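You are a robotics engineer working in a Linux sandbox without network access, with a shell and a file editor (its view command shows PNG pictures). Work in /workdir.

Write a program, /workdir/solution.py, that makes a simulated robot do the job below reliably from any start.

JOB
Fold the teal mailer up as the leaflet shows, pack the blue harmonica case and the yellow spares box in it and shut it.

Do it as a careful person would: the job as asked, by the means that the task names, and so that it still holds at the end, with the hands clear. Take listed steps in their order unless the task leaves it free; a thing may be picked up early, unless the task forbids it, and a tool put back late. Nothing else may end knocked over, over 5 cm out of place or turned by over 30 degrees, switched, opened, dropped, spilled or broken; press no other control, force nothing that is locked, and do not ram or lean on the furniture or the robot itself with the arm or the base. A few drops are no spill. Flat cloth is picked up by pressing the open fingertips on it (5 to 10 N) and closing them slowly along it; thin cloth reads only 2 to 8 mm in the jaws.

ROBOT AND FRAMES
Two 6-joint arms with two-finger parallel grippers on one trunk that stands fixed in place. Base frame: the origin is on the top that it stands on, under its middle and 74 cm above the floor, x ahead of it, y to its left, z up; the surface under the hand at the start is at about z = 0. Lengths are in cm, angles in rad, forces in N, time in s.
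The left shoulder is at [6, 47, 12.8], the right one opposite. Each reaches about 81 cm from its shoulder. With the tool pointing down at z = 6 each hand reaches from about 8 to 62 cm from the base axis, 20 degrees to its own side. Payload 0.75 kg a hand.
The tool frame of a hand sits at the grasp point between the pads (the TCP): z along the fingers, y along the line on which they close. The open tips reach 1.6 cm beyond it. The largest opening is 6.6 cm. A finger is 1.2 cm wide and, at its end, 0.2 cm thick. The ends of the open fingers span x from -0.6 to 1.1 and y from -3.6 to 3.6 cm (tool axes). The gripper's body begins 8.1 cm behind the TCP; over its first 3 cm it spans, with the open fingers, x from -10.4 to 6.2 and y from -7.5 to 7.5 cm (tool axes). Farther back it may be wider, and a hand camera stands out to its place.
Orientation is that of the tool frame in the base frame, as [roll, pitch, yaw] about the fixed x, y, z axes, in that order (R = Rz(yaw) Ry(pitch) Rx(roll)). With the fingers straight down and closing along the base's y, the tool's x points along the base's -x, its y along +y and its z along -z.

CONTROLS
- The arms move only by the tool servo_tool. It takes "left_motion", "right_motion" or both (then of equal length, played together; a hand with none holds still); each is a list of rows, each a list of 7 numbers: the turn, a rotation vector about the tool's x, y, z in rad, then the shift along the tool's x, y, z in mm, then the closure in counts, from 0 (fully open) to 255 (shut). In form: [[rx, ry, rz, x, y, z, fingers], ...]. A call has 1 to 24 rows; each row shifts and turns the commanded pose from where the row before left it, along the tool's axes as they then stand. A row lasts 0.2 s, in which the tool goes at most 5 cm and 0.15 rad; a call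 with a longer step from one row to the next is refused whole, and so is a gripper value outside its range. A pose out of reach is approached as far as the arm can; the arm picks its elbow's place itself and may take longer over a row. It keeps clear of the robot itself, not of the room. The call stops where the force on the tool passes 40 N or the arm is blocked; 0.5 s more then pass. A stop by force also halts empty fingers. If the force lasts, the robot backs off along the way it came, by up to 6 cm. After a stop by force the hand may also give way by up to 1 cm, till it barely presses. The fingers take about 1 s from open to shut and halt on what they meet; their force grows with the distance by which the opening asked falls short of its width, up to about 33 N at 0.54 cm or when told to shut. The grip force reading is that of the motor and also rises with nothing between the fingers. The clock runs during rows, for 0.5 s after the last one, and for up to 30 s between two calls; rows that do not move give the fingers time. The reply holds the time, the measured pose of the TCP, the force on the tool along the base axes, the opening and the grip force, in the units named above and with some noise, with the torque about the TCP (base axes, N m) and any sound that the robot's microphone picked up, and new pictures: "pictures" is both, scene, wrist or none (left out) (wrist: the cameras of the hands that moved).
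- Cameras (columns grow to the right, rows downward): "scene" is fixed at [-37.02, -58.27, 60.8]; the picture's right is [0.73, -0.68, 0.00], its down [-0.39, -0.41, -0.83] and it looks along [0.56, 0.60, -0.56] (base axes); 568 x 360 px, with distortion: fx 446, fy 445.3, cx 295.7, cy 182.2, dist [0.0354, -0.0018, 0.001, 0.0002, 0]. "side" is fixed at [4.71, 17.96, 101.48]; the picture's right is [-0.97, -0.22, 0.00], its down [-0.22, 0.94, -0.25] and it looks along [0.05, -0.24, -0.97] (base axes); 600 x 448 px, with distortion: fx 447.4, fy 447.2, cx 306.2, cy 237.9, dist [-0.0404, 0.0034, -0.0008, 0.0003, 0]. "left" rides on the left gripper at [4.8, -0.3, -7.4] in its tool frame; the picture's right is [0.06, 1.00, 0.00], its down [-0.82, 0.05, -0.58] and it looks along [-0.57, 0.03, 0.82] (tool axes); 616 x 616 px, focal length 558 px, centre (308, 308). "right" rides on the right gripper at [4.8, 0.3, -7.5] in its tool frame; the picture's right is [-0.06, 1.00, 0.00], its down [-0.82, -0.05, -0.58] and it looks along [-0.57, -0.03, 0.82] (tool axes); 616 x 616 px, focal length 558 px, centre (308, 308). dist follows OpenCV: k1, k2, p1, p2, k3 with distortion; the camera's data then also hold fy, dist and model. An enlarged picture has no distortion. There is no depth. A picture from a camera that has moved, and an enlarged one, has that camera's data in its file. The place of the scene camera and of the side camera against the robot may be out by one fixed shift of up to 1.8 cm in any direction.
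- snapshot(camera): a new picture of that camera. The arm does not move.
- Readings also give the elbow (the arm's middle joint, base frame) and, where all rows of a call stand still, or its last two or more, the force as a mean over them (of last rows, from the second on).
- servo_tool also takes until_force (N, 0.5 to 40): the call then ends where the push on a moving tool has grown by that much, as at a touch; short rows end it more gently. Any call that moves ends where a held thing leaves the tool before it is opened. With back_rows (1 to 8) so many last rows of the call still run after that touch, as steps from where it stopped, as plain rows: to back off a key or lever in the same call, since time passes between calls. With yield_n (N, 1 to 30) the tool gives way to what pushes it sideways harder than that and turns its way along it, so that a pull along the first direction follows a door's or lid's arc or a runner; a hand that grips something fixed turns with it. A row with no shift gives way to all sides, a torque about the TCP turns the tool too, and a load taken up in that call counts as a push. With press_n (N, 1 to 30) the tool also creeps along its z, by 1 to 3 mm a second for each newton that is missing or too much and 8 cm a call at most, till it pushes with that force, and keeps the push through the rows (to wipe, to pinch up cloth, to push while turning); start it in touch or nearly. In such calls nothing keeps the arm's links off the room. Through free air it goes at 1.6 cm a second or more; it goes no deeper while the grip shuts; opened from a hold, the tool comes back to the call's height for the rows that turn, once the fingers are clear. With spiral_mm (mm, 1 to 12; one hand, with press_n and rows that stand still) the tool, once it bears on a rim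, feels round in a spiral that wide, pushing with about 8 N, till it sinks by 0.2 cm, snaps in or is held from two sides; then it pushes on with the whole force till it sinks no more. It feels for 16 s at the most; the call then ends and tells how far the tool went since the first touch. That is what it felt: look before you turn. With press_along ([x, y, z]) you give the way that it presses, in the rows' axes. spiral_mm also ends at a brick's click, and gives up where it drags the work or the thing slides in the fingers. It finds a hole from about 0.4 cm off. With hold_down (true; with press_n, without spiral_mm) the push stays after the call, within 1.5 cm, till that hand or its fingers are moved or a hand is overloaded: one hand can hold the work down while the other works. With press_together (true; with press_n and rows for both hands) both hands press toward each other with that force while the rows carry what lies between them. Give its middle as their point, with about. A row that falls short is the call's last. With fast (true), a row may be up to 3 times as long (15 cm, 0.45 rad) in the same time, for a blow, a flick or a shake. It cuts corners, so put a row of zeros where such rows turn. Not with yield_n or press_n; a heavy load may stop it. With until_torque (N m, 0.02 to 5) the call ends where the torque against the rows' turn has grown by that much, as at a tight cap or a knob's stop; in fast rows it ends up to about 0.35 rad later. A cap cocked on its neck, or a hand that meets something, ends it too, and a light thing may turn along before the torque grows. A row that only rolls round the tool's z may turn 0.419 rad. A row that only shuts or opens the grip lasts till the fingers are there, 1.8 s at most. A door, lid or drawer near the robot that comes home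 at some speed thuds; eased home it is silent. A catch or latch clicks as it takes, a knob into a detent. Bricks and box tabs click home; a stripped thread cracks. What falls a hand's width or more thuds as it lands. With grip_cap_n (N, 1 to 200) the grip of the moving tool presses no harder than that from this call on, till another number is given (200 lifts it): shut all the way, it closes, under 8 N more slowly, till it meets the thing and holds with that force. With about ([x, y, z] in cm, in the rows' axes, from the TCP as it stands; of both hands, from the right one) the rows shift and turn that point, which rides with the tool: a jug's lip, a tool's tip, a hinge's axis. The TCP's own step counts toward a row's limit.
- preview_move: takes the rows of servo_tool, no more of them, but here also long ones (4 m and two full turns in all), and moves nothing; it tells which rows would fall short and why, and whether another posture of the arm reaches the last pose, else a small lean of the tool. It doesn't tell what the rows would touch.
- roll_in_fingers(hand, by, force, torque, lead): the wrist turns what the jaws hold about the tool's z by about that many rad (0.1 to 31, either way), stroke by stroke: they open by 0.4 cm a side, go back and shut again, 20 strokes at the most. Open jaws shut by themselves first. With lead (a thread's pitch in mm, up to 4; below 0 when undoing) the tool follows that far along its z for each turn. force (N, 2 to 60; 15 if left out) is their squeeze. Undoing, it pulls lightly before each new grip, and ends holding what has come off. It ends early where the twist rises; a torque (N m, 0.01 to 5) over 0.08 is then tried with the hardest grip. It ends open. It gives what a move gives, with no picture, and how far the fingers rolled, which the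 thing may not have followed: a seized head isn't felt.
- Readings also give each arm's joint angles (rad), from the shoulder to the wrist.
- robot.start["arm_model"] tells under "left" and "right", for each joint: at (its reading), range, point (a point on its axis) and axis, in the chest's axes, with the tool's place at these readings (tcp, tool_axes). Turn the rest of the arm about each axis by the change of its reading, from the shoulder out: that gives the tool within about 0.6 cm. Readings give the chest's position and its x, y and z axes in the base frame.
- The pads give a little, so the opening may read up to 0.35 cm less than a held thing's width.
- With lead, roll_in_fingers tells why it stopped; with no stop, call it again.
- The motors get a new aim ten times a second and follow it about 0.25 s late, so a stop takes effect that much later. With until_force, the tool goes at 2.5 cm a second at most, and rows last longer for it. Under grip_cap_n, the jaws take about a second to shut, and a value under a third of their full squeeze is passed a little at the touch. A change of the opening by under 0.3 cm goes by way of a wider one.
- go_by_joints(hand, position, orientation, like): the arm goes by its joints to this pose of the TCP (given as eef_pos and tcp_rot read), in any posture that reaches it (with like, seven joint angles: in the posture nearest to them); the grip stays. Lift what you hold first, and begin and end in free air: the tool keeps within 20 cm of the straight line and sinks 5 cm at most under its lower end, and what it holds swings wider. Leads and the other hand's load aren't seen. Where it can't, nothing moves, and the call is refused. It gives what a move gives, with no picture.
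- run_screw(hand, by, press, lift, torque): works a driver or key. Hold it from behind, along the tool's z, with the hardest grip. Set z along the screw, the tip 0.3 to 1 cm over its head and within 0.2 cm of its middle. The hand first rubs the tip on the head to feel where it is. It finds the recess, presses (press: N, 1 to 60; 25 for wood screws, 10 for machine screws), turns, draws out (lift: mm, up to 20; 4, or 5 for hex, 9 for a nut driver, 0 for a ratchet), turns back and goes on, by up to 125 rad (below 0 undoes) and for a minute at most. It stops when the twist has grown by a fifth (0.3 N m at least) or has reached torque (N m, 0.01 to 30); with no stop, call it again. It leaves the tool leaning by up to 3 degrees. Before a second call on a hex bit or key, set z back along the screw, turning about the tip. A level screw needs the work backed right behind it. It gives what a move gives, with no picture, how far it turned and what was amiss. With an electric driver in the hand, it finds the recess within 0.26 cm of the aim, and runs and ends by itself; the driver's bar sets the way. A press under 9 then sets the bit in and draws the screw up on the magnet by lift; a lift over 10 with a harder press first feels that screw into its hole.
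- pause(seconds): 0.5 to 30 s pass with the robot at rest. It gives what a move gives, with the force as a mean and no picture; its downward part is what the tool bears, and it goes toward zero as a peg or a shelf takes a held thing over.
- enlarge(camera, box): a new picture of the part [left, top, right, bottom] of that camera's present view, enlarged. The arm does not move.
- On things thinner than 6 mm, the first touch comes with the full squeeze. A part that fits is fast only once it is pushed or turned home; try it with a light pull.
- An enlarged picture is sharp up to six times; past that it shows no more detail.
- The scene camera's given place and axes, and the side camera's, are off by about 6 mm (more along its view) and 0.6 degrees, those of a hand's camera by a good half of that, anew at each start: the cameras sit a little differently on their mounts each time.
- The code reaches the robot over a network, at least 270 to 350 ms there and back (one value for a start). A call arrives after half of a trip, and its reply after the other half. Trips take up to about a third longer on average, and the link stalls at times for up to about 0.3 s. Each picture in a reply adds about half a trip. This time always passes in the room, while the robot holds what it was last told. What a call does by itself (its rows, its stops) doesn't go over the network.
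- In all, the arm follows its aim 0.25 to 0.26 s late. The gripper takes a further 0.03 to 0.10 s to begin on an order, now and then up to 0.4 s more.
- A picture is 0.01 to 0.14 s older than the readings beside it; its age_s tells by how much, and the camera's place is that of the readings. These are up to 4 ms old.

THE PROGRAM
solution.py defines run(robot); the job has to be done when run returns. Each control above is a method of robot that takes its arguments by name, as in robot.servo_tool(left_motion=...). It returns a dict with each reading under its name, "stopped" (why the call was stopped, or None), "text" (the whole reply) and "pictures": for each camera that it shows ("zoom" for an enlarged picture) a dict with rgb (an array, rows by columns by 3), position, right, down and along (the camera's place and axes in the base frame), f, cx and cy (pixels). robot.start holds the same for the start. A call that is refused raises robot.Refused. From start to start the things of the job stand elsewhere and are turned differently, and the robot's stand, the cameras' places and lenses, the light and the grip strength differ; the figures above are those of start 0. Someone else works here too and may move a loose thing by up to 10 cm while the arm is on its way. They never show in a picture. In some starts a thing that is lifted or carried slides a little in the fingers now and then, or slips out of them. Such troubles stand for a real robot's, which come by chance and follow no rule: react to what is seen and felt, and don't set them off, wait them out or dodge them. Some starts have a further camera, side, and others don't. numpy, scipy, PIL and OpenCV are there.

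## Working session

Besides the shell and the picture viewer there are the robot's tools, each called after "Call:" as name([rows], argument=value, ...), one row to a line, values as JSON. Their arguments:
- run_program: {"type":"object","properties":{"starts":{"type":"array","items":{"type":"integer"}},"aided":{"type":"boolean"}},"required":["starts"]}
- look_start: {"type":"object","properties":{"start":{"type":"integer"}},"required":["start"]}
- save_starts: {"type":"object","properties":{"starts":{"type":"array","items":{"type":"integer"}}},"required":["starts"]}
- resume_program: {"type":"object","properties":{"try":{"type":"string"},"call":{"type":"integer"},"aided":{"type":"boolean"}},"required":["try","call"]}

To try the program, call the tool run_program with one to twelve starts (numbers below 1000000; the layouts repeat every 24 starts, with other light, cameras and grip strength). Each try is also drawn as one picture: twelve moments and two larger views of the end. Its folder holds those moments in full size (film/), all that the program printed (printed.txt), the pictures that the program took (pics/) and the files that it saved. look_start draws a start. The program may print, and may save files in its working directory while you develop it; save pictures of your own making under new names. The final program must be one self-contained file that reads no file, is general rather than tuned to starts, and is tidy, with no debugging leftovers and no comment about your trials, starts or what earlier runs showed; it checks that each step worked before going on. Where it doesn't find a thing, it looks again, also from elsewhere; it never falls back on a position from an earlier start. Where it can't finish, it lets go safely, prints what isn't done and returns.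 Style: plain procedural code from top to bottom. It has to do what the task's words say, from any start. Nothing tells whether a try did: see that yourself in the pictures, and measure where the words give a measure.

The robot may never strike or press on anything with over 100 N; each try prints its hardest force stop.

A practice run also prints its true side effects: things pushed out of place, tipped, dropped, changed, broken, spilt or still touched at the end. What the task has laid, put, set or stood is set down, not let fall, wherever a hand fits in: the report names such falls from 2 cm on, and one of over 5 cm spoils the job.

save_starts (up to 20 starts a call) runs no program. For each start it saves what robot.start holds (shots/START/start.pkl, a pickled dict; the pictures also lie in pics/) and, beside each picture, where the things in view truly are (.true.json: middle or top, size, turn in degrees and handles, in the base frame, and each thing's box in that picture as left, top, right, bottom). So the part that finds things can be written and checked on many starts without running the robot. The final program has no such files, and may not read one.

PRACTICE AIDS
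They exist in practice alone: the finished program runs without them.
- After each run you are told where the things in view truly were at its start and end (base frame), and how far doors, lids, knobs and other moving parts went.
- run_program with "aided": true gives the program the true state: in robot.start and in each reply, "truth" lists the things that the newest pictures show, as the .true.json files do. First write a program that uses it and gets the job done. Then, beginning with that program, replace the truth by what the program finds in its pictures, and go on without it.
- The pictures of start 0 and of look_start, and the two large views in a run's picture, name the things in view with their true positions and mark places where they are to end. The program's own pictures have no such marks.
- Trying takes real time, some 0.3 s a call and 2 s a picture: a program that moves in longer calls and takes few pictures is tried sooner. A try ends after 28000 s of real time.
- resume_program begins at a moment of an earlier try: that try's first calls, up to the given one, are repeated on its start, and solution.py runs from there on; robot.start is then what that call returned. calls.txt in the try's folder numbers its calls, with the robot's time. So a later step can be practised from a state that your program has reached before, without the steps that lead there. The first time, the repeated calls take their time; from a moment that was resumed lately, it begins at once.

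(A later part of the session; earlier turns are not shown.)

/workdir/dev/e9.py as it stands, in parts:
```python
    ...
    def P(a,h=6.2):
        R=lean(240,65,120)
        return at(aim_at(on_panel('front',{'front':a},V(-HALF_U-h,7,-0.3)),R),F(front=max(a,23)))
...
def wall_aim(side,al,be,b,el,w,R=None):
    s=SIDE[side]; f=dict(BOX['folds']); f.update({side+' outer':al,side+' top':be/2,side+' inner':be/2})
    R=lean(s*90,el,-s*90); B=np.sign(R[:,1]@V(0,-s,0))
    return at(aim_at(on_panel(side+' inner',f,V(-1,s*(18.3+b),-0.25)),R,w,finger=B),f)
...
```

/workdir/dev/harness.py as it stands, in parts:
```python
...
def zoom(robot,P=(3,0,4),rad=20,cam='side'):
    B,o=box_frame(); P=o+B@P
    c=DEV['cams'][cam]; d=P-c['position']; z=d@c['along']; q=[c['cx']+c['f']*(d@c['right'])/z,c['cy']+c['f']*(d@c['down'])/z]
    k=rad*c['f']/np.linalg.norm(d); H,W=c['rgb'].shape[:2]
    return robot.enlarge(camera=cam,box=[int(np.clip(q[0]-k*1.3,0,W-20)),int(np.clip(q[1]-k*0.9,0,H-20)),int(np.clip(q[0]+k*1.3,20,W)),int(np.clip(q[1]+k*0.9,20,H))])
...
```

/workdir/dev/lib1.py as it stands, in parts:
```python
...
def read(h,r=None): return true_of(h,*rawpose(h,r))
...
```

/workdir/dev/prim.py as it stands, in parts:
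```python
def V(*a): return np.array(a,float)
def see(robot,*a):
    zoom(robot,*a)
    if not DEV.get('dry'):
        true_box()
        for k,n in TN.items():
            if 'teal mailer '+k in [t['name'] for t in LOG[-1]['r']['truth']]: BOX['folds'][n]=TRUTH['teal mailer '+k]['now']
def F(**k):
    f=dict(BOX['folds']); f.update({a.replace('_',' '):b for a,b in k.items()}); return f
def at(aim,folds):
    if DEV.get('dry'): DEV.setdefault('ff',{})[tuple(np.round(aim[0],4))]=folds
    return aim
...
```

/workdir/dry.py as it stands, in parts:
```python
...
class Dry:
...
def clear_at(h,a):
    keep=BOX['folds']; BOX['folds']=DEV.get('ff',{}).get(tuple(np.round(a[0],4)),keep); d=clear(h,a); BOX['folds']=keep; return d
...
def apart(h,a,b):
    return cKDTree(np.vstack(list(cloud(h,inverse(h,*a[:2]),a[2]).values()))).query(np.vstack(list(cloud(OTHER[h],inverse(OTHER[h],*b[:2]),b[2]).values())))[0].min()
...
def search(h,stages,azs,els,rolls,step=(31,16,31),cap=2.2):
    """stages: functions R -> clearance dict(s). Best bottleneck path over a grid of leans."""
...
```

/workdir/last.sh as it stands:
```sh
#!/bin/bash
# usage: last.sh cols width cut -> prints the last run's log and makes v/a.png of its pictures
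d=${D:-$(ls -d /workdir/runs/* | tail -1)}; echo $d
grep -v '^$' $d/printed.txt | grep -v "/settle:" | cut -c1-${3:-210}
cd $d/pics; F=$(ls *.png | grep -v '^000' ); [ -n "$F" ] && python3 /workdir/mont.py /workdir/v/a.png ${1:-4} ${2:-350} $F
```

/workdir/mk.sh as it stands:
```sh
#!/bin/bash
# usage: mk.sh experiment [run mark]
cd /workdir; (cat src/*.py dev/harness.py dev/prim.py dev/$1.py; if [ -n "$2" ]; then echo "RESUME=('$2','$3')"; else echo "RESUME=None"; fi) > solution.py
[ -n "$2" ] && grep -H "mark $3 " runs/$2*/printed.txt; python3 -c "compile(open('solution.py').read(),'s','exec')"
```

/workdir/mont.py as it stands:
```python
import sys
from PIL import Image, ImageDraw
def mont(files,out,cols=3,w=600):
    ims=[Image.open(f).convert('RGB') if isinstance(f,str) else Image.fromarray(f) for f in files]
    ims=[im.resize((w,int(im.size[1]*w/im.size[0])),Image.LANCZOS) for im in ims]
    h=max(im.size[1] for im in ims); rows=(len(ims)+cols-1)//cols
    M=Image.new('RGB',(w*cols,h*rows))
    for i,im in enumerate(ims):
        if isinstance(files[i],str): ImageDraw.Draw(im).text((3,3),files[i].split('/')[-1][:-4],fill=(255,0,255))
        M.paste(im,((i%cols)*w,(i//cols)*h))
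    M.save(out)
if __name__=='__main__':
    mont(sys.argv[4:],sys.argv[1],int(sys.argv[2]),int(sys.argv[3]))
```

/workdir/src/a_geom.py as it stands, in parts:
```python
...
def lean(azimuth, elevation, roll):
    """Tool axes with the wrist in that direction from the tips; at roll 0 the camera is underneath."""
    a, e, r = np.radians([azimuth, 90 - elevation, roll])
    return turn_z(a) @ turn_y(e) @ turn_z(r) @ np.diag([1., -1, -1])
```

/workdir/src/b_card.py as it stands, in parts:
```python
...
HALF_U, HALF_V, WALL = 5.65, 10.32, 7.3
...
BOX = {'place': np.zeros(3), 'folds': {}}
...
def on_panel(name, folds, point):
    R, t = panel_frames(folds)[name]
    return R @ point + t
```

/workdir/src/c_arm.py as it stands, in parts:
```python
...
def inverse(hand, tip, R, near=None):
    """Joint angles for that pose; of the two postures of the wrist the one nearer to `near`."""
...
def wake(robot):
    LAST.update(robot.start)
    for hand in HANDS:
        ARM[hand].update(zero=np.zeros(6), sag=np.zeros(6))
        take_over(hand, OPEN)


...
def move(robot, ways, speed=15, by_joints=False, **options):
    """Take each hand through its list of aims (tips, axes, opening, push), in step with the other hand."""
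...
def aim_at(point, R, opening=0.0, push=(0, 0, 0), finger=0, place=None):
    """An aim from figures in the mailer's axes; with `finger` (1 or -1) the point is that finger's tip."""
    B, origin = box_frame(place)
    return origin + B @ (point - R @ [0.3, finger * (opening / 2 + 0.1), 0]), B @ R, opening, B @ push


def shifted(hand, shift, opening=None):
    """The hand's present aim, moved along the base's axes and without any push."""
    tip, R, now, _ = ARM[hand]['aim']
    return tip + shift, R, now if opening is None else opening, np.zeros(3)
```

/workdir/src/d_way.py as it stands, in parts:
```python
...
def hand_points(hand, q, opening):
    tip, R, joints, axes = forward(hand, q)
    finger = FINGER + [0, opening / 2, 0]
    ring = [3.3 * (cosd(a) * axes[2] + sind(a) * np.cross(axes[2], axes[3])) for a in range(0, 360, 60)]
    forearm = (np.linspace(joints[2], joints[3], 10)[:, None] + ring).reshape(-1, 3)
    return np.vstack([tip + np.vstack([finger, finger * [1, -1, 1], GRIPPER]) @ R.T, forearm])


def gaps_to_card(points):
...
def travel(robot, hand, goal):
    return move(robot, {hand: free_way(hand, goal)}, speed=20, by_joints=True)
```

```bash
cd /workdir && cat dev/e9.py dry.py
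```

```text
def setup(robot):
    true_box()
    for h in HANDS: ARM[h]['zero']=DQ9[h]; take_over(h,OPEN)
    Rh=lean(-90,80,0)
    travel(robot,'left',aim_at(V(9,17,8),lean(90,65,90),OPEN))
    hold(robot,'right',(0,0),Rh)
    BOX['place']=V(9,-16,0)
    move(robot,{'right':[aim_at(V(0,0,0.35),Rh,OPEN,V(0,0,-11))]},speed=5)
    hold(robot,'right',(9.5,-5),Rh); see(robot)
def ear(bw,e,phi,w=0,f=0,out=0):
    folds=F(back=bw,left_back_ear=e); fl=lean(90-phi,0,90); R=panel_frames(folds)['left back ear'][0]@fl
    return at(aim_at(on_panel('left back ear',folds,V(9,12.8,-0.25*abs(f)))-out*R[:,2],R,w,finger=f),folds)
def back_up(robot):
    pry(robot,'left',(9,10),90,5.2,70,90,45)
    R1=lean(90,45,90); f=-np.sign(R1[2,1])
    move(robot,{'left':[aim_at(V(9,16.3,3),R1,3.5,finger=f),aim_at(V(9,16.3,0.5),R1,3.5,finger=f)]},by_joints=True); settle(robot,'left')
    move(robot,{'left':[aim_at(V(9,14.2,0.5),R1,3.5,finger=f),aim_at(V(9,13.2,1.5),R1,3.5,finger=f),ear(0,50,0,3.5,f),ear(0,55,40,3.5,f)]},speed=3)
    move(robot,{'left':[ear(0,55,40,w,f) for w in (2.5,1.5,0.6)]+[ear(0,55,40)]*3},speed=3)
    travel(robot,'right',aim_at(V(12,-19,7),lean(-60,60,0)))
    move(robot,{'left':[ear(b,55-b/6.5,40) for b in range(5,66,5)]},speed=4); BOX['folds']['back']=65
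def carry(robot):
    ROOM['leaflet']=(V(1,0),44.)
    E=lambda b:np.interp(b,[65,90,110,130,150],[0,-15,-32,-45,-50])
    BOX['place']=V(25.5,-18.5,1); BOX['folds'].update({'back':65,'left back ear':45})
    move(robot,{'left':[ear(65,45,40)]+[ear(65,e,40) for e in range(40,-1,-5)],'right':[shifted('right',V(0,-2,6))]},speed=8)
    move(robot,{'left':[ear(x,E(x),40) for x in range(68,161,4)]},speed=5); zoom(robot); robot.pause(seconds=25); zoom(robot)
    move(robot,{'left':[ear(x,E(x),40) for x in range(152,91,-4)]},speed=5)
    move(robot,{'left':[ear(90,-15,40,2.5)]*2+[ear(90,-15,40,2.5,out=5)]},speed=5)
    BOX['folds'].update({'back':78,'left back ear':-6}); BOX['place']+=V(-1.7,1.1,-8); see(robot)
def front_pry(robot):
    hold(robot,'left',(0,12),lean(90,43,0),11)
    pry(robot,'right',(-HALF_U,7.5),180,7.3,70,-90,45); BOX['folds']['front']=23
def front_up(robot):
    def P(a,h=6.2):
        R=lean(240,65,120)
        return at(aim_at(on_panel('front',{'front':a},V(-HALF_U-h,7,-0.3)),R),F(front=max(a,23)))
    travel(robot,'right',P(30,8.5)); hold(robot,'left',(0,16.6),lean(90,48,0),8); see(robot)
    move(robot,{'right':[P(7,8.3)]},speed=6); settle(robot,'right',within=0.3)
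    move(robot,{'right':[P(a) for a in range(10,91,5)]},speed=6); zoom(robot)
    move(robot,{'right':[P(a) for a in range(95,156,5)]},speed=6); zoom(robot); robot.pause(seconds=6); zoom(robot)
    move(robot,{'right':[P(a) for a in range(150,64,-10)]},speed=8); BOX['folds']['front']=78; see(robot)
SWEEP={'left back':[(35,50,-50),(50,45,-30),(65,37,-30),(95,48,-15),(125,57,-30),(155,55,-30)],'right back':[(-35,45,0),(-60,38,-30),(-80,45,-60),(-95,58,-85),(-125,65,-90),(-155,55,-60)],
       'left front':[(180,60,0),(155,55,30),(140,55,30),(125,55,30),(125,55,30),(125,55,30)],'right front':[(-200,45,30),(-200,45,30),(-185,55,30),(-180,65,30),(-155,75,30),(-125,75,30)]}
def sweep_aim(side,wall,e,l=3.9,up=0):
    d=1 if wall=='back' else -1; n=f'{side} {wall} ear'; f=dict(BOX['folds']); f[n]=e
    R=lean(*[np.interp(e,[-25,5,30,60,95,135],c) for c in zip(*SWEEP[f'{side} {wall}'])])
    return at(aim_at(on_panel(n,f,V(d*(HALF_U+np.interp(e,[-30,10,35,95],[2.3,1.7,1.9,4])),SIDE[side]*(EAR_V+l),-0.5))+V(0,0,up),R),f if e>0 else F())
def sweep(robot,side,wall):
    S=lambda *a,**k:sweep_aim(side,wall,*a,**k)
    travel(robot,side,S(-30))
    move(robot,{side:[S(e) for e in range(-10,131,10)]},speed=6); robot.pause(seconds=3); zoom(robot)
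    move(robot,{side:[S(e) for e in range(120,59,-20)]},speed=8); BOX['folds'][f'{side} {wall} ear']=72; see(robot)
def ears(robot):
    travel(robot,'right',sweep_aim('right','back',-30,up=5))
    hold(robot,'left',(0,5),lean(110,63,-100),11,0); see(robot)
    sweep(robot,'right','back'); sweep(robot,'right','front')
def ears2(robot):
    travel(robot,'left',sweep_aim('left','back',-30,up=6)); hold(robot,'right',(0,-5.5),lean(-140,80,180),11,0); see(robot)
    sweep(robot,'left','back'); sweep(robot,'left','front')
def wall_aim(side,al,be,b,el,w,R=None):
    s=SIDE[side]; f=dict(BOX['folds']); f.update({side+' outer':al,side+' top':be/2,side+' inner':be/2})
    R=lean(s*90,el,-s*90); B=np.sign(R[:,1]@V(0,-s,0))
    return at(aim_at(on_panel(side+' inner',f,V(-1,s*(18.3+b),-0.25)),R,w,finger=B),f)
def left_wall(robot):
    h='left'; s=1; W=lambda *a:wall_aim(h,*a)
    pry(robot,h,(-1,s*18.3),s*90,7.1,70,-s*90,45); BOX['folds'][h+' inner']=21
    move(robot,{h:[aim_at(V(-1,s*27,7),lean(s*90,65,-s*90),OPEN),aim_at(V(-1,s*27,5),lean(s*90,60,-s*90))]}); move(robot,{h:[W(0,8,7.8,60,0)]},speed=5); settle(robot,h,within=0.3)
    move(robot,{h:[W(0,10,6,60,0),W(15,25,4.5,60,0),W(30,30,4,60,0),W(45,35,3.7,60,0),W(60,40,3.5,60,0)]},speed=5); zoom(robot)
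    move(robot,{h:[W(75,50,3.5,60,3),W(85,70,3.7,60,OPEN),W(90,90,4,60,OPEN)]},speed=4); zoom(robot)
    move(robot,{h:[W(90,be,4,max(60,be/2),8*cosd(be/2)+0.95) for be in range(100,151,10)]},speed=2); zoom(robot)
    move(robot,{h:[W(90,be,4,max(60,be/2),8*cosd(be/2)+0.95) for be in range(160,181,10)]},speed=2); zoom(robot)
    move(robot,{h:[shifted(h,V(0,0,0),0)]*2}); zoom(robot)
    move(robot,{h:[shifted(h,V(0,0,0),4)]*2}); zoom(robot); zoom(robot,cam='scene')
STEPS=[setup,back_up,carry,front_pry,front_up,ears,ears2]
"""dry run of solution.py with an ideal robot: reach and clearances for each call"""
import sys,pickle,json,glob,numpy as np
from scipy.spatial import cKDTree
G={}; exec(open('/workdir/solution.py').read(),G); globals().update({k:v for k,v in G.items() if not k.startswith('__')})
def grid(x,y,s,d=1.1):
    ax=[np.linspace(a,b,max(2,int((b-a)/d)+1)) for a,b in (x,y,s)]
    P=np.stack(np.meshgrid(*ax,indexing='ij'),-1); m=np.ones(P.shape[:3],bool); m[1:-1,1:-1,1:-1]=False
    return P[m]*[1,1,-1]
PARTS={'rail':grid((-2.3,2.3),(-7.5,7.5),(9.2,11.3)),'cam':grid((4.1,6.2),(-1.5,1.5),(8.7,10.5)),'block':np.vstack([grid((-11.7,-6.5),(-2.2,2.2),(11.2,15.3)),grid((-6.5,-2),(-2.2,2.2),(11.5,13))]),'body':grid((-4,2.5),(-3.5,3.5),(11.3,23),1.6)}
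def cloud(h,q,w):
    tip,R,pts,_=forward(h,q)
    out={k:tip+v@R.T for k,v in PARTS.items()}
    F=[]
    for s in (3,4,5,6,7,8):
        x0,x1=np.interp(s,[0,6.7,9],[-.2,-2.6,-2.3]),np.interp(s,[0,6.7,9],[.85,2.8,2.3]); y=np.interp(s,[0,4,5.5,7],[.15,1.85,2.4,2.6])
        F+=[[x,g*(w/2+yy),-s] for g in (1,-1) for x in (x0,0,x1) for yy in (0.1*s,y)]
    out['finger']=tip+np.array(F)@R.T
    d=unit(pts[3]-pts[2]); a=unit(np.cross(d,[0.01,0,1])); b=np.cross(d,a)
    out['fore']=np.array([pts[2]+d*t+3.3*(a*np.cos(k)+b*np.sin(k)) for t in np.arange(0,31,2.) for k in np.arange(0,6.2,.785)])
    return out
def panel_gap(P):
    B,o=box_frame(); P=(P-o)@B; best=(9,'')
    for n,(R,t) in panel_frames(BOX['folds']).items():
        L=(P-t)@R; poly=np.array(PANELS[n][3],np.float32); lo,hi=poly.min(0)-2,poly.max(0)+2
        for p in L[(np.abs(L[:,2])<2)&(L[:,:2]>lo).all(1)&(L[:,:2]<hi).all(1)]:
            d=np.hypot(max(0,-cv2.pointPolygonTest(poly,(float(p[0]),float(p[1])),True)),p[2])
            best=min(best,(d,n))
    return best
class Dry:
    class Refused(Exception): pass
    def __init__(s,n):
        s.start=pickle.load(open(f'/workdir/shots/{n}/start.pkl','rb')); s.t=0
        s.start['truth']=[t for f in glob.glob(f'/workdir/shots/{n}/pics/*.true.json') for t in (lambda d:d if isinstance(d,list) else d.get('things',d.get('truth')))(json.load(open(f)))]
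    def reply(s):
        r=dict(clock=round(s.t,1),stopped=None,text='',pictures={})
        for h in HANDS:
            q=ARM[h]['q']-ARM[h]['zero']; p,R=forward(h,q)[:2]
            r.update({h+'_eef_pos':p-TIP*R[:,2],h+'_tcp_rot':Rotation.from_matrix(R).as_euler('xyz'),h+'_joint angles':np.insert(q,2,0),h+'_ft_force':[0,0,0],h+'_width':ARM[h]['aim'][2],h+'_grip_force':0})
        return r
    def servo_tool(s,**kw):
        n=max(len(v) for v in ROWS.values()); s.t+=0.2*len(kw.get('left_motion') or kw['right_motion'])+0.9; W={}; keep=BOX['folds']
        def low(k,v,lim,what=''):
            if v<lim and (k not in W or v<W[k][0]): W[k]=(v,f'{what}@{i+1}/{n}')
        for i in range(n):
            C={}
            for h in HANDS:
                if ROWS[h]: BOX['folds']=dict(DEV.get('ff',{}).get(tuple(np.round(ROWS[h][i][1][0],4)),BOX['folds']))
            for h in HANDS:
                q,aim,dq=ROWS[h][i] if ROWS[h] else (ARM[h]['q'],ARM[h]['aim'],0)
                C[h]=cloud(h,q,aim[2])
                if not ROWS[h]: continue
                m=np.minimum(q-LOW,HIGH-q); low(h[0]+' limit',m.min(),0.1,f'q{m.argmin()+1}'); low(h[0]+' q5',abs(q[4]),0.25); low(h[0]+' -jump',-dq,-0.4)
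                low(h[0]+' -reach',-np.linalg.norm(forward(h,q)[0]-aim[0]),-0.01)
                low(h[0]+' -elbow',-q[2],-2.55)
                for k,P in C[h].items():
                    if k!='finger': low(h[0]+' table',P[:,2].min(),1.2,k)
                    low(h[0]+' mast',(np.hypot(P[:,0],P[:,1])-np.where(P[:,2]<9,5,2.2)).min(),3,k)
                    if k!='fore': low(h[0]+' base',(np.hypot(P[:,0]-6,np.abs(P[:,1])-47)-np.where(P[:,2]<3,10.5,7)).min(),3,k)
                    Q=P[(P[:,2]<28)&(P[:,1]<18)&(P[:,1]>-44)]
                    if len(Q): low(h[0]+' leaflet',(40+0.55*Q[:,2]-Q[:,0]).min(),1.5,k)
                    Q=P[(P[:,1]>11)&(P[:,0]<30)]
                    if len(Q) and k!='finger': low(h[0]+' goods',Q[:,2].min()-3.2,1.2,k)
                    d,nm=panel_gap(P)
                    if k!='finger': low(h[0]+' card',d,0.9,k+'-'+nm)
            T=cKDTree(np.vstack(list(C['right'].values())))
            for k,P in C['left'].items(): low('arms',T.query(P)[0].min(),3,k)
        print(f"t={s.t:.0f} {DEV['tag']} "+' '.join(f"{h[0]}q{np.degrees(ARM[h]['q']).round().astype(int)}".replace('  ',' ').replace('  ',' ') for h in HANDS if ROWS[h] and VERB),'; '.join(f'{k} {v:.2f} {w}' for k,(v,w) in W.items())) if W or VERB else 0
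        for h in HANDS: ROWS[h].clear()
        BOX['folds']=keep
        return s.reply()
    def __getattr__(s,name): return lambda **kw:s.reply()
ROWS={h:[] for h in HANDS}; VERB='-v' in sys.argv
def nr(h,aim,f=G['command_for']):
    q0=ARM[h]['q']; r=f(h,aim); ROWS[h].append((ARM[h]['q'],aim,np.abs(ARM[h]['q']-q0).max())); return r
G['command_for']=nr; G['RESUME']=None; DEV.update(dry=True,quiet=True)
tb=G['true_box']; G['true_box']=lambda:tb() if not BOX['place'].any() else None
if __name__=='__main__': run(Dry(int(sys.argv[1])))
def clear(h,a,fingers=False):
    q=inverse(h,*a[:2]); C=cloud(h,q,a[2]); P=np.vstack([v for k,v in C.items() if k!='finger']); T=np.vstack([v for k,v in C.items() if k not in('finger','fore')])
    Q=P[(P[:,1]>11)&(P[:,0]<30)]; L=P[(P[:,2]<28)&(P[:,1]<18)&(P[:,1]>-44)]
    return dict(table=P[:,2].min(),goods=Q[:,2].min()-3.2 if len(Q) else 9,mast=(np.hypot(P[:,0],P[:,1])-np.where(P[:,2]<9,5,2.2)).min()-1.5,
      base=(np.hypot(T[:,0]-6,np.abs(T[:,1])-47)-np.where(T[:,2]<3,10.5,7)).min()-1.5,leaf=(40+0.55*L[:,2]-L[:,0]).min() if len(L) else 9,card=panel_gap(T)[0],
      q5=(abs(q[4])-0.1)*10,lim=np.minimum(q-LOW,HIGH-q).min()*10,elbow=(2.8-q[2])*10,reach=9-100*np.linalg.norm(forward(h,q)[0]-a[0]))
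def worst(*ds): return min((round(float(v),1),k) for d in ds for k,v in d.items())

def clear_at(h,a):
    keep=BOX['folds']; BOX['folds']=DEV.get('ff',{}).get(tuple(np.round(a[0],4)),keep); d=clear(h,a); BOX['folds']=keep; return d
def show(h,aims,other=None):
    for a in aims:
        d=clear_at(h,a)
        if other is not None: d['arms']=apart(h,a,other)
        print('  ',np.degrees(inverse(h,*a[:2])).round().astype(int),*[f'{k} {v:.1f}' for k,v in d.items() if v<2.5])
def apart(h,a,b):
    return cKDTree(np.vstack(list(cloud(h,inverse(h,*a[:2]),a[2]).values()))).query(np.vstack(list(cloud(OTHER[h],inverse(OTHER[h],*b[:2]),b[2]).values())))[0].min()
def _sdf():
    out={}
    for n,p in PANELS.items():
        poly=np.array(p[3]); lo=poly.min(0)-4; sz=((poly.max(0)+4-lo)*10).astype(int)
        m=np.ones(sz[::-1],np.uint8); cv2.fillPoly(m,[np.round((poly-lo)*10).astype(np.int32)],0); out[n]=(lo,cv2.distanceTransform(m,cv2.DIST_L2,5)/10)
    return out
SDF=_sdf(); _PF={}
def panel_gap(P):
    B,o=box_frame(); P=(P-o)@B; best=(4,''); key=tuple(sorted(BOX['folds'].items()))
    if key not in _PF: _PF[key]=panel_frames(BOX['folds'])
    for n,(R,t) in _PF[key].items():
        L=(P-t)@R; L=L[np.abs(L[:,2])<4]
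        if not len(L): continue
        lo,D=SDF[n]; ij=np.clip(((L[:,:2]-lo)*10).astype(int),0,np.array(D.shape[::-1])-1)
        best=min(best,(float(np.hypot(D[ij[:,1],ij[:,0]],L[:,2]).min()),n))
    return best
def search(h,stages,azs,els,rolls,step=(31,16,31),cap=2.2):
    """stages: functions R -> clearance dict(s). Best bottleneck path over a grid of leans."""
    import itertools
    C=np.array(list(itertools.product(azs,els,rolls))); S=[]; Q=[]
    for f in stages:
        r=[f(lean(*c)) for c in C]; S.append([worst(*x[0]) for x in r]); Q.append(np.array([inverse(h,*x[1][:2]) for x in r]))
    sc=np.array([[min(v,cap) for v,_ in s] for s in S]); cost=np.exp(-2*sc)*300
    D=np.abs(C[:,None]-C[None]); ok=(D<=step).all(2); tot=cost[0]; back=[]
    for k in range(1,len(stages)):
        dq=np.abs(Q[k-1][:,None]-Q[k][None]).max(2)
        M=tot[:,None]+np.where(ok&(dq<1.6),D.sum(2)/60,1e9); back.append(M.argmin(0)); tot=M.min(0)+cost[k]
    i=[int(tot.argmin())]
    for b in back[::-1]: i.insert(0,int(b[i[0]]))
    return [(tuple(int(x) for x in C[j]),S[k][j]) for k,j in enumerate(i)]
def best_hold(h,spots,work,w=0,z=0.35,n=5,azs=None,els=(50,60,70,80,90),rolls=range(-180,180,30)):
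    T=cKDTree(np.vstack([hand_points(OTHER[h],inverse(OTHER[h],*a[:2]),a[2]) for a in work])); out=[]; keep=ARM[OTHER[h]].copy()
    ARM[OTHER[h]].update(q=np.array([-1.5,0,1,0,1,0]),aim=(0,0,0))
    C=[(uv,az,el,r) for uv in spots for az in (azs or SIDE[h]*np.arange(60,181,20)) for el in els for r in rolls]
    A=[aim_at(V(*uv,z),lean(az,el,r),w) for uv,az,el,r in C]; cl=clearances(h,A)
    for c,a,x in zip(C,A,cl):
        if x<-0.3: continue
        d=clear(h,a); d['arms']=T.query(hand_points(h,inverse(h,*a[:2]),w))[0].min()-1
        P=hand_points(h,inverse(h,*a[:2]),w)[:48]; d['fing']=gaps_to_card(P[P[:,2]>z+2.5]).min()+0.7
        out.append((worst(d),c[0],int(c[1]),c[2],c[3]))
    print(*sorted(out)[::-1][:n],sep='\n'); ARM[OTHER[h]].update(keep)
```

View /workdir/v/a.png

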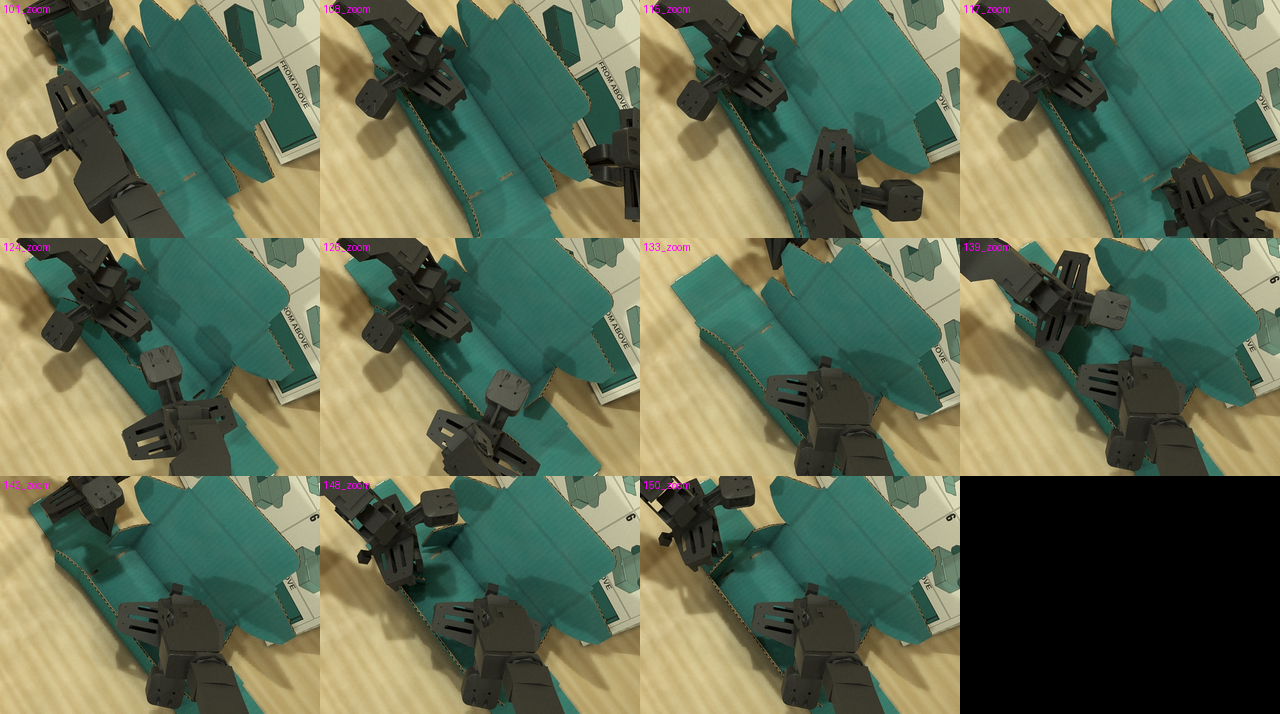

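View /workdir/start0/pics/000_scene.png

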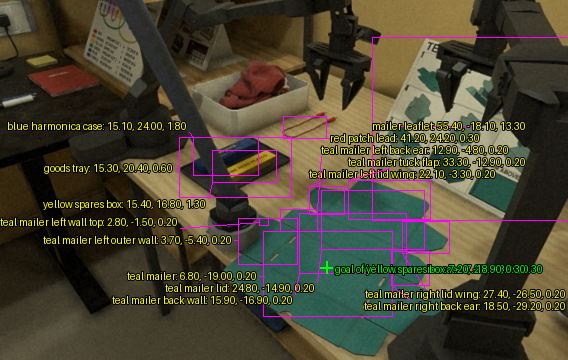

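```bash
cd /workdir && ls runs runs/023* runs/023*/pics v; grep -v '^$' runs/023*/printed.txt | cut -c1-220 | tail -50
```

```text
runs:
003_start22
004_start2
005_start9
006_start9
007_start9
008_start5
008_start9
009_start9
010_start9
011_start9
012_start9
013_start9
014_start9
015_start9
016_start9
017_start9
018_start9
019_start9
020_start9
021_start9
022_start9
023_start9

runs/023_start9:
calls.txt
film
film.png
log.pkl
pics
printed.txt
solution.py

runs/023_start9/pics:
101_zoom.json
101_zoom.png
108_zoom.json
108_zoom.png
115_zoom.json
115_zoom.png
117_zoom.json
117_zoom.png
124_zoom.json
124_zoom.png
126_zoom.json
126_zoom.png
133_zoom.json
133_zoom.png
139_zoom.json
139_zoom.png
142_zoom.json
142_zoom.png
148_zoom.json
148_zoom.png
150_zoom.json
150_zoom.png

v:
a.png
b.png
scene0.png
scene1.png
side0.png
side1.png
78 t=185.0 ears/travel:397 | r 8.6 -13.3 6.9 e 2 -2 -2 F -11 -2 2 w 0.00 
79 t=189.9 hold/travel:397 | l -0.1 5.1 0.9 e -1 1 -6 F -8 20 -1 w 0.00 
80 t=191.1 hold/settle:291 | l -0.1 4.9 1.0 e -1 -1 -5 F 1 -4 -4 w 0.00 
81 t=192.4 hold/settle:291 | l 0.0 5.0 1.8 e 0 -0 3 F 9 -21 -3 w 0.00 
82 t=193.8 ears/hold:479 | l -0.0 5.2 0.2 e -0 2 -2 F -5 12 17 w 0.00 
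83 t=None see/zoom:445 side box[26.0, -16.5, 0.2] yaw-6 BW=80 FW=87 LBE=-8 LFE=-12
84 t=196.3 sweep/travel:397 | r 8.7 -13.0 2.2 e 3 2 2 F 1 -0 5 w 0.00 
85 t=202.0 ears/sweep:546 | r 3.4 -12.6 3.5 e 3 -45 -12 F 13 1 -7 w 0.00 
86 t=205.1 ears/sweep:546 | r 3.1 -7.9 4.8 e -0 -0 1 F -5 -10 -0 w 0.00 
87 t=208.9 ears/sweep:546
88 t=None sweep/zoom:445 side box[26.0, -16.5, 0.2] yaw-6 BW=67 FW=87 LBE=-8 LFE=-12 RBE=124 RFE=-12
89 t=212.3 ears/sweep:547 | r 3.0 -12.2 3.4 e -1 1 -0 F -10 -2 0 w 0.00 
90 t=None see/zoom:445 side box[26.0, -16.6, 0.2] yaw-6 BW=67 FW=87 LBE=-8 LFE=-12 RBE=71 RFE=-12
91 t=218.8 sweep/travel:397 | r -9.8 -13.1 5.9 e -16 -0 36 F -1 1 6 w 0.00 
92 t=219.9 sweep/travel:397 | r -8.1 -13.0 2.6 e 0 1 3 F -2 2 6 w 0.00 
93 t=225.5 ears/sweep:546 | r -2.2 -9.8 3.6 e 4 -19 -7 F -10 -32 8 w 0.00 
94 t=226.7 ears/sweep:546 | r -2.2 -9.7 3.6 e 3 -18 -7 F -10 -36 6 w 0.00 
95 t=230.5 ears/sweep:546
96 t=None sweep/zoom:445 side box[27.9, -15.4, 0.5] yaw2 tilt2 BW=72 FW=105 LBE=-8 LFE=-12 LOW=3 RBE=71 RFE=24 ROW=-5
97 t=234.3 ears/sweep:547 | r -2.9 -11.7 3.1 e -2 7 1 F 2 -1 4 w 0.00 
98 t=None see/zoom:445 side box[28.0, -15.6, 0.2] yaw3 BW=72 FW=88 LBE=-8 LFE=-12 RBE=71 RFE=20
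=== mark ears at call 98
99 t=239.4 ears2/travel:397 | l 8.7 13.1 7.6 e 1 -0 0 F -21 21 -3 w 0.00 
100 t=245.3 hold/travel:397 | r -6.2 -7.1 11.1 e -62 -13 96 F -6 -9 -2 w 0.00 
101 t=248.6 hold/travel:397 | r -0.1 -5.1 1.7 e -1 4 2 F 0 2 6 w 0.00 
102 t=249.8 hold/settle:291 | r -0.0 -5.5 1.1 e -0 0 -4 F -3 -3 2 w 0.00 
103 t=251.2 ears2/hold:479 | r 0.0 -5.4 0.3 e 0 1 -0 F 1 1 18 w 0.00 
104 t=None see/zoom:445 side box[28.1, -17.8, 0.2] yaw1 BW=74 FW=88 LBE=-8 LFE=-12 LLW=2 RBE=70 RFE=20
105 t=254.3 sweep/travel:397 | l 8.4 13.1 1.6 e -1 -0 -1 F -18 18 1 w 0.00 
106 t=260.1 ears2/sweep:546 | l 3.1 10.2 4.9 e -5 23 0 F -6 22 -1 w 0.00 
107 t=262.1 ears2/sweep:546 | l 3.5 8.0 4.9 e -1 1 -0 F -7 23 -1 w 0.00 
108 t=266.0 ears2/sweep:546
109 t=None sweep/zoom:445 side box[28.6, -18.1, 0.2] yaw-1 BW=72 FW=88 LBE=120 LFE=-12 LLW=21 RBE=70 RFE=20
110 t=269.3 ears2/sweep:547 | l 3.4 12.4 3.4 e 0 0 -3 F 3 -6 2 w 0.00 
111 t=None see/zoom:445 side box[28.6, -18.1, 0.2] yaw-1 BW=72 FW=88 LBE=68 LFE=-12 LLW=21 RBE=70 RFE=20
112 t=275.8 sweep/travel:397 | l -7.7 20.1 6.5 e 5 70 42 F 1 -3 3 w 0.00 
113 t=277.5 sweep/travel:397 | l -8.2 13.3 2.2 e -0 2 -2 F -0 19 -0 w 0.00 
114 t=281.6 ears2/sweep:546 | l -2.2 8.1 4.4 e 3 2 1 F -4 21 0 w 0.00 
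115 t=285.5 ears2/sweep:546
116 t=None sweep/zoom:445 side box[28.6, -18.0, 0.2] yaw-1 BW=72 FW=77 LBE=68 LFE=133 LLW=21 RBE=70 RFE=20
117 t=287.8 ears2/sweep:547 | l -2.7 12.2 3.0 e -1 -1 -0 F 6 -17 -3 w 0.00 
118 t=None see/zoom:445 side box[28.6, -18.0, 0.2] yaw-1 BW=72 FW=74 LBE=68 LFE=76 LLW=21 RBE=70 RFE=20
=== mark ears2 at call 118
```

```bash
cd /workdir && sed -i 's/^STEPS=\[setup,back_up,carry,front_pry,front_up,ears,ears2\]/STEPS=[setup,back_up,carry,front_pry,front_up,ears,ears2,left_wall]/' dev/e9.py && ./mk.sh e9 && timeout 500 python3 dry.py 9 | tail -15; ./mk.sh e9 023 ears2
```

```text
t=141 ears/sweep:546  r -elbow -2.64 @8/25
t=145 ears/sweep:547  r -elbow -2.60 @11/11
=== mark ears at call 71
t=149 ears2/travel:397  l limit 0.06 q2@14/14; l -reach -1.22 @13/14
t=155 hold/travel:397  r -elbow -2.70 @3/35; r base 1.10 body@3/35
t=162 sweep/travel:397  l limit -0.04 q2@8/8; l -reach -1.22 @1/8; l card 0.50 rail-left wing@7/8; l leaflet -0.84 cam@8/8
t=168 ears2/sweep:546  l limit 0.09 q2@1/30; l leaflet -0.79 cam@1/30; l card 0.17 rail-left wing@21/30; l -jump -0.42 @22/30
t=173 ears2/sweep:547  l card 0.06 rail-left wing@8/9; l -jump -0.42 @8/9
t=178 sweep/travel:397  l mast 1.04 fore@28/28
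t=184 ears2/sweep:546  l mast 1.64 fore@1/16
=== mark ears2 at call 90
t=221 left_wall:566  arms 2.66 rail@3/3
t=222 left_wall:567  arms 2.66 rail@1/2
t=223 left_wall:568  arms 2.66 rail@1/2
=== mark left_wall at call 114
runs/023_start9/printed.txt:=== mark ears2 at call 118
```

Call:
resume_program(try="023_start9", call=118, aided=true)

```text
start 9: the program ran to its end; ended at 334 s after 24 calls; force stops 0; side effects: harp mailer is still touched; harp mailer left inner is still touched; picture: runs/024_start9/film.png
truly, at the start (base frame, cm): teal mailer middle [12.3, -14.1, 0.2], turned -93.0 degrees; blue harmonica case middle [12.8, 26.3, 1.8], turned -109.0 degrees; teal mailer inside top [12.7, -14.2, 0.3], turned -93.0 degrees; yellow spares box middle [6.0, 28.7, 1.3], turned -109.0 degrees; teal mailer left lid wing middle [31.2, -3.1, 0.2], turned to 0.0 degrees (shut 90.0, open 0.0); teal mailer lid middle [30.7, -15.0, 0.2], turned to -0.0 degrees (shut 90.0, open 0.0); teal mailer tuck flap middle [39.5, -15.5, 0.2], turned to -0.0 degrees (shut 90.0, open 0.0); teal mailer left back ear middle [22.0, -2.1, 0.2], turned to 0.0 degrees (shut 90.0, open 0.0); mailer leaflet middle [55.9, -16.1, 13.3], turned -106.0 degrees; teal mailer back wall middle [21.6, -14.6, 0.2], turned to -0.0 degrees (shut 90.0, open 0.0); teal mailer right lid wing middle [30.1, -26.9, 0.2], turned to 0.0 degrees (shut 90.0, open 0.0); teal mailer left outer wall middle [13.0, -0.2, 0.2], turned to -0.0 degrees (shut 90.0, open 0.0); teal mailer right back ear middle [20.8, -27.1, 0.2], turned to 0.0 degrees (shut 90.0, open 0.0); teal mailer left wall top middle [13.2, 3.8, 0.2], turned to 0.0 degrees (shut 90.0, open 0.0); teal mailer left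 inner wall middle [13.4, 7.7, 0.2], turned to 0.0 degrees (shut 90.0, open 0.0); red patch lead middle [41.2, 24.2, 0.3]
truly, at the end (base frame, cm): teal mailer middle [28.6, -18.1, 0.2], turned -91.0 degrees; blue harmonica case middle [12.8, 26.3, 1.8], turned -109.0 degrees; teal mailer inside top [29.0, -18.1, 0.3], turned -91.0 degrees; yellow spares box middle [6.0, 28.7, 1.3], turned -109.0 degrees; teal mailer left inner wall middle [28.8, -10.0, 4.9], turned to 110.4 degrees (shut 90.0, open 0.0); teal mailer left outer wall middle [28.9, -7.7, 3.8], turned to 89.4 degrees (shut 90.0, open 0.0); teal mailer left front ear middle [24.7, -8.0, 4.2], turned to 89.3 degrees (shut 90.0, open 0.0); teal mailer left wall top middle [28.8, -7.9, 7.7], turned to 38.6 degrees (shut 90.0, open 0.0); teal mailer left back ear middle [33.4, -8.2, 4.3], turned to 89.3 degrees (shut 90.0, open 0.0); teal mailer front wall middle [21.9, -17.9, 3.6], turned to 74.0 degrees (shut 90.0, open 0.0); teal mailer back wall middle [35.5, -18.3, 3.6], turned to 69.0 degrees (shut 90.0, open 0.0); teal mailer right back ear middle [33.0, -29.1, 4.3], turned to 70.4 degrees (shut 90.0, open 0.0); teal mailer right outer wall middle [28.2, -32.1, 0.2], turned to 0.3 degrees (shut 90.0, open 0.0); teal mailer right front ear middle [22.5, -30.3, 3.8], turned to 19.5 degrees (shut 90.0, open 0.0); teal mailer left lid wing middle [38.3, -6.6, 12.4], turned to 20.6 degrees (shut 90.0, open 0.0); teal mailer right wall top middle [28.1, -36.1, 0.2], turned to 0.7 degrees (shut 90.0, open 0.0)
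truly, parts that move: teal mailer left lid wing turns from 90 (shut) to 0 (open) degrees: 0 at the start, 0 to 42.8 on the way, 20.6 at the end; teal mailer lid turns from 90 (shut) to 0 (open) degrees: -0 at the start, -2.5 to 1 on the way, -0.7 at the end; teal mailer tuck flap turns from 90 (shut) to 0 (open) degrees: -0 at the start, -0 to -0 on the way, -0 at the end; teal mailer left back ear turns from 90 (shut) to 0 (open) degrees: 0 at the start, -8.4 to 119.8 on the way, 89.3 at the end; teal mailer back wall turns from 90 (shut) to 0 (open) degrees: -0 at the start, -0 to 80.5 on the way, 69 at the end; teal mailer right lid wing turns from 90 (shut) to 0 (open) degrees: 0 at the start, 0 to 0.2 on the way, 0.2 at the end; teal mailer left outer wall turns from 90 (shut) to 0 (open) degrees: -0 at the start, -0.1 to 96.7 on the way, 89.4 at the end; teal mailer right back ear turns from 90 (shut) to 0 (open) degrees: 0 at the start, -1.2 to 124.4 on the way, 70.4 at the end
```

```bash
cd /workdir && ./last.sh 4 400 220
```

```text
/workdir/runs/024_start9
119 t=294.4 pry/travel:397 | l -1.3 22.5 4.8 e -2 -5 6 F -8 12 -2 w 6.61 
120 t=296.1 pry/travel:397 | l -1.1 22.9 4.3 e -1 -0 1 F -9 12 -1 w 6.61 
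121 t=297.3 left_wall/pry:485 | l -1.0 22.9 2.3 e -0 -0 1 F -0 -1 5 w 6.61 
122 t=298.6 left_wall/pry:486 | l -1.1 23.0 1.1 e -1 1 -1 F 1 -1 12 w 6.61 
123 t=299.9 left_wall/pry:487 | l -0.9 22.2 1.1 e 1 4 -1 F -10 19 6 w 6.61 
124 t=301.8 left_wall/pry:488 | l -0.9 22.9 0.9 e 1 3 -1 F 6 -6 0 w 5.18 
125 t=306.5 left_wall/pry:489 | l -0.7 20.7 5.7 e 3 3 -1 F -7 17 -0 w 2.72 
126 t=309.3 left_wall/pry:491
127 t=310.6 left_wall/pry:492 | l -1.2 20.8 6.1 e -2 -1 -1 F 8 -15 -3 w 6.58 
128 t=312.8 left_wall:562 | l -1.1 26.9 5.1 e -1 -1 1 F 1 -2 5 w 0.00 
129 t=314.9 left_wall:562 | l -1.0 26.0 1.1 e -0 -2 1 F 2 -2 6 w 0.00 
130 t=319.7 left_wall:563 | l -0.9 14.0 10.5 e 1 2 -1 F -7 17 -0 w 0.00 
131 t=None left_wall/zoom:445 side box[28.6, -18.1, 0.2] yaw-1 BW=72 FW=74 LBE=68 LFE=76 LIW=19 LLW=21 LOW=38 LWT=56 RBE=70 RFE=20
132 t=323.1 left_wall:564 | l -1.0 8.8 6.6 e -0 -0 1 F -6 17 2 w 6.58 
133 t=None left_wall/zoom:445 side box[28.6, -18.1, 0.2] yaw-1 BW=69 FW=74 LBE=92 LFE=92 LIW=18 LLW=21 LOW=77 LWT=79 RBE=70 RFE=20
134 t=326.4 left_wall:565 | l -1.0 8.1 5.8 e 0 -9 20 F -8 16 9 w 3.50 
135 t=None left_wall/zoom:445 side box[28.6, -18.1, 0.2] yaw-1 BW=71 FW=74 LBE=116 LFE=119 LIW=80 LLW=21 LOW=97 LWT=34 RBE=70 RFE=20
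136 t=328.9 left_wall:566 | l -1.0 9.4 5.4 e -0 -5 20 F -7 16 16 w 2.07 
137 t=None left_wall/zoom:445 side box[28.6, -18.1, 0.2] yaw-1 BW=69 FW=74 LBE=89 LFE=89 LIW=116 LLW=21 LOW=90 LWT=32 RBE=70 RFE=20
138 t=330.7 left_wall:567 | l -1.0 9.5 5.4 e -0 -5 19 F 6 -20 28 w 2.04 
139 t=None left_wall/zoom:445 side box[28.6, -18.1, 0.2] yaw-1 BW=69 FW=74 LBE=89 LFE=89 LIW=114 LLW=21 LOW=90 LWT=36 RBE=70 RFE=20
140 t=332.4 left_wall:568 | l -1.2 9.5 3.6 e -2 -5 2 F 5 -16 17 w 4.20 
141 t=None left_wall/zoom:445 side box[28.6, -18.1, 0.2] yaw-1 BW=69 FW=74 LBE=89 LFE=89 LIW=112 LLW=21 LOW=89 LWT=37 RBE=70 RFE=20
142 t=None left_wall/zoom:445 scene box[28.6, -18.1, 0.2] yaw-1 BW=69 FW=74 LBE=89 LFE=89 LIW=111 LLW=21 LOW=89 LWT=38 RBE=70 RFE=20
=== mark left_wall at call 142
```

View /workdir/v/a.png

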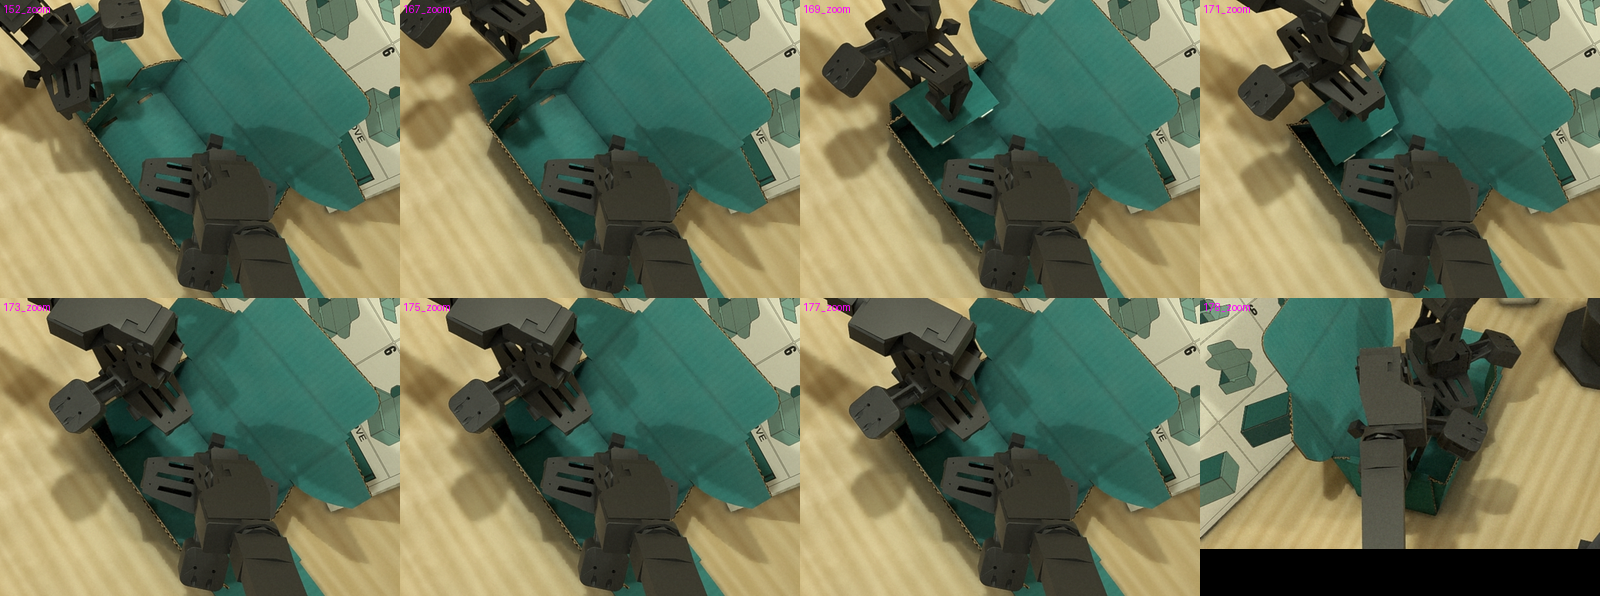

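```bash
cd /workdir && cat > /tmp/s.py <<'E'
from dry import *
wake(Dry(9))
BOX['place']=V(28.6,-18.1,-1); BOX['folds']={'back':69,'front':74,'left back ear':89,'left front ear':89,'left inner':111,'left top':38,'left outer':89,'right back ear':70,'right front ear':20,'left wing':21}
other=wall_aim('left',90,180,4,90,1)
def st(name,a,v,h):
    d=1 if name=='back' else -1
    def f(R):
        fo=F(**{name:a}); x=at(aim_at(on_panel(name,fo,V(d*(HALF_U+h),v,-0.3)),R),fo); c=clear_at('right',x); c['arms']=apart('right',x,other)-1
        keep=BOX['folds']; BOX['folds']=fo; P=hand_points('right',inverse('right',*x[:2]),0)[:48]; c['fing']=gaps_to_card(P[np.linalg.norm(P-x[0],axis=1)>3]).min()+0.9; BOX['folds']=keep
        return [c],x
    return f
for v,h in ((-8.5,6),(-8,9)):
    print(v,h,search('right',[st('back',a,v,h) for a in (62,92)],range(-90,-10,15),(5,15,25,35,45),range(-180,180,30)))
print(search('right',[st('front',a,-3,6) for a in (62,92)],range(180,271,15),(45,55,65),range(-180,180,30)))
E
python3 - < /tmp/s.py
```

```text
-8.5 6 [((-90, 25, 90), (0.9, 'card')), ((-75, 15, 60), (1.3, 'fing'))]
-8 9 [((-90, 15, 90), (0.5, 'leaf')), ((-75, 5, 90), (1.3, 'fing'))]
[((180, 45, -180), (2.6, 'fing')), ((180, 45, -180), (2.3, 'arms'))]
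```

```bash
cd /workdir && python3 - <<'E'
s=open('dev/e9.py').read()
s=s[:s.index('STEPS=')]+'''def nudge_aim(name,a,v,h,R,dv=0):
    d=1 if name=='back' else -1; fo=F(**{name:a})
    return at(aim_at(on_panel(name,fo,V(d*(HALF_U+h),v+dv,-0.4)),R),fo)
def upright(robot):
    h='left'
    move(robot,{h:[shifted(h,V(0,0,0.8),4)]*2}); move(robot,{h:[shifted(h,V(0,0,0),0)]*2},grip_cap_n=5); see(robot)
    A=lambda a:nudge_aim('front',a,-3,6,lean(200,50,170))
    travel(robot,'right',A(55)); move(robot,{'right':[A(a) for a in (70,80,90,92)]},speed=3); see(robot)
    move(robot,{'right':[A(60)]},speed=5); see(robot)
    Bk=lambda a,dv=0:nudge_aim('back',a,-8.5,6,lean(*[np.interp(a,[60,92],c) for c in ((-88,-75),(23,15),(90,62))]),dv)
    travel(robot,'right',Bk(58,-8)); move(robot,{'right':[Bk(58)]},speed=6); move(robot,{'right':[Bk(a) for a in (70,80,90,92)]},speed=3); see(robot)
    move(robot,{h:[shifted(h,V(0,0,0),0)]*3},grip_cap_n=15); see(robot)
    move(robot,{h:[shifted(h,V(0,0,0),0)]*3},grip_cap_n=200); see(robot)
    move(robot,{'right':[Bk(65),Bk(65,-8)]},speed=5); see(robot)
    move(robot,{h:[shifted(h,V(0,0,0),4)]*2}); see(robot); zoom(robot,cam='scene')
STEPS=[setup,back_up,carry,front_pry,front_up,ears,ears2,left_wall,upright]
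'''
open('dev/e9.py','w').write(s)
E
./mk.sh e9 024 left_wall
```

```text
runs/024_start9/printed.txt:=== mark left_wall at call 142
```

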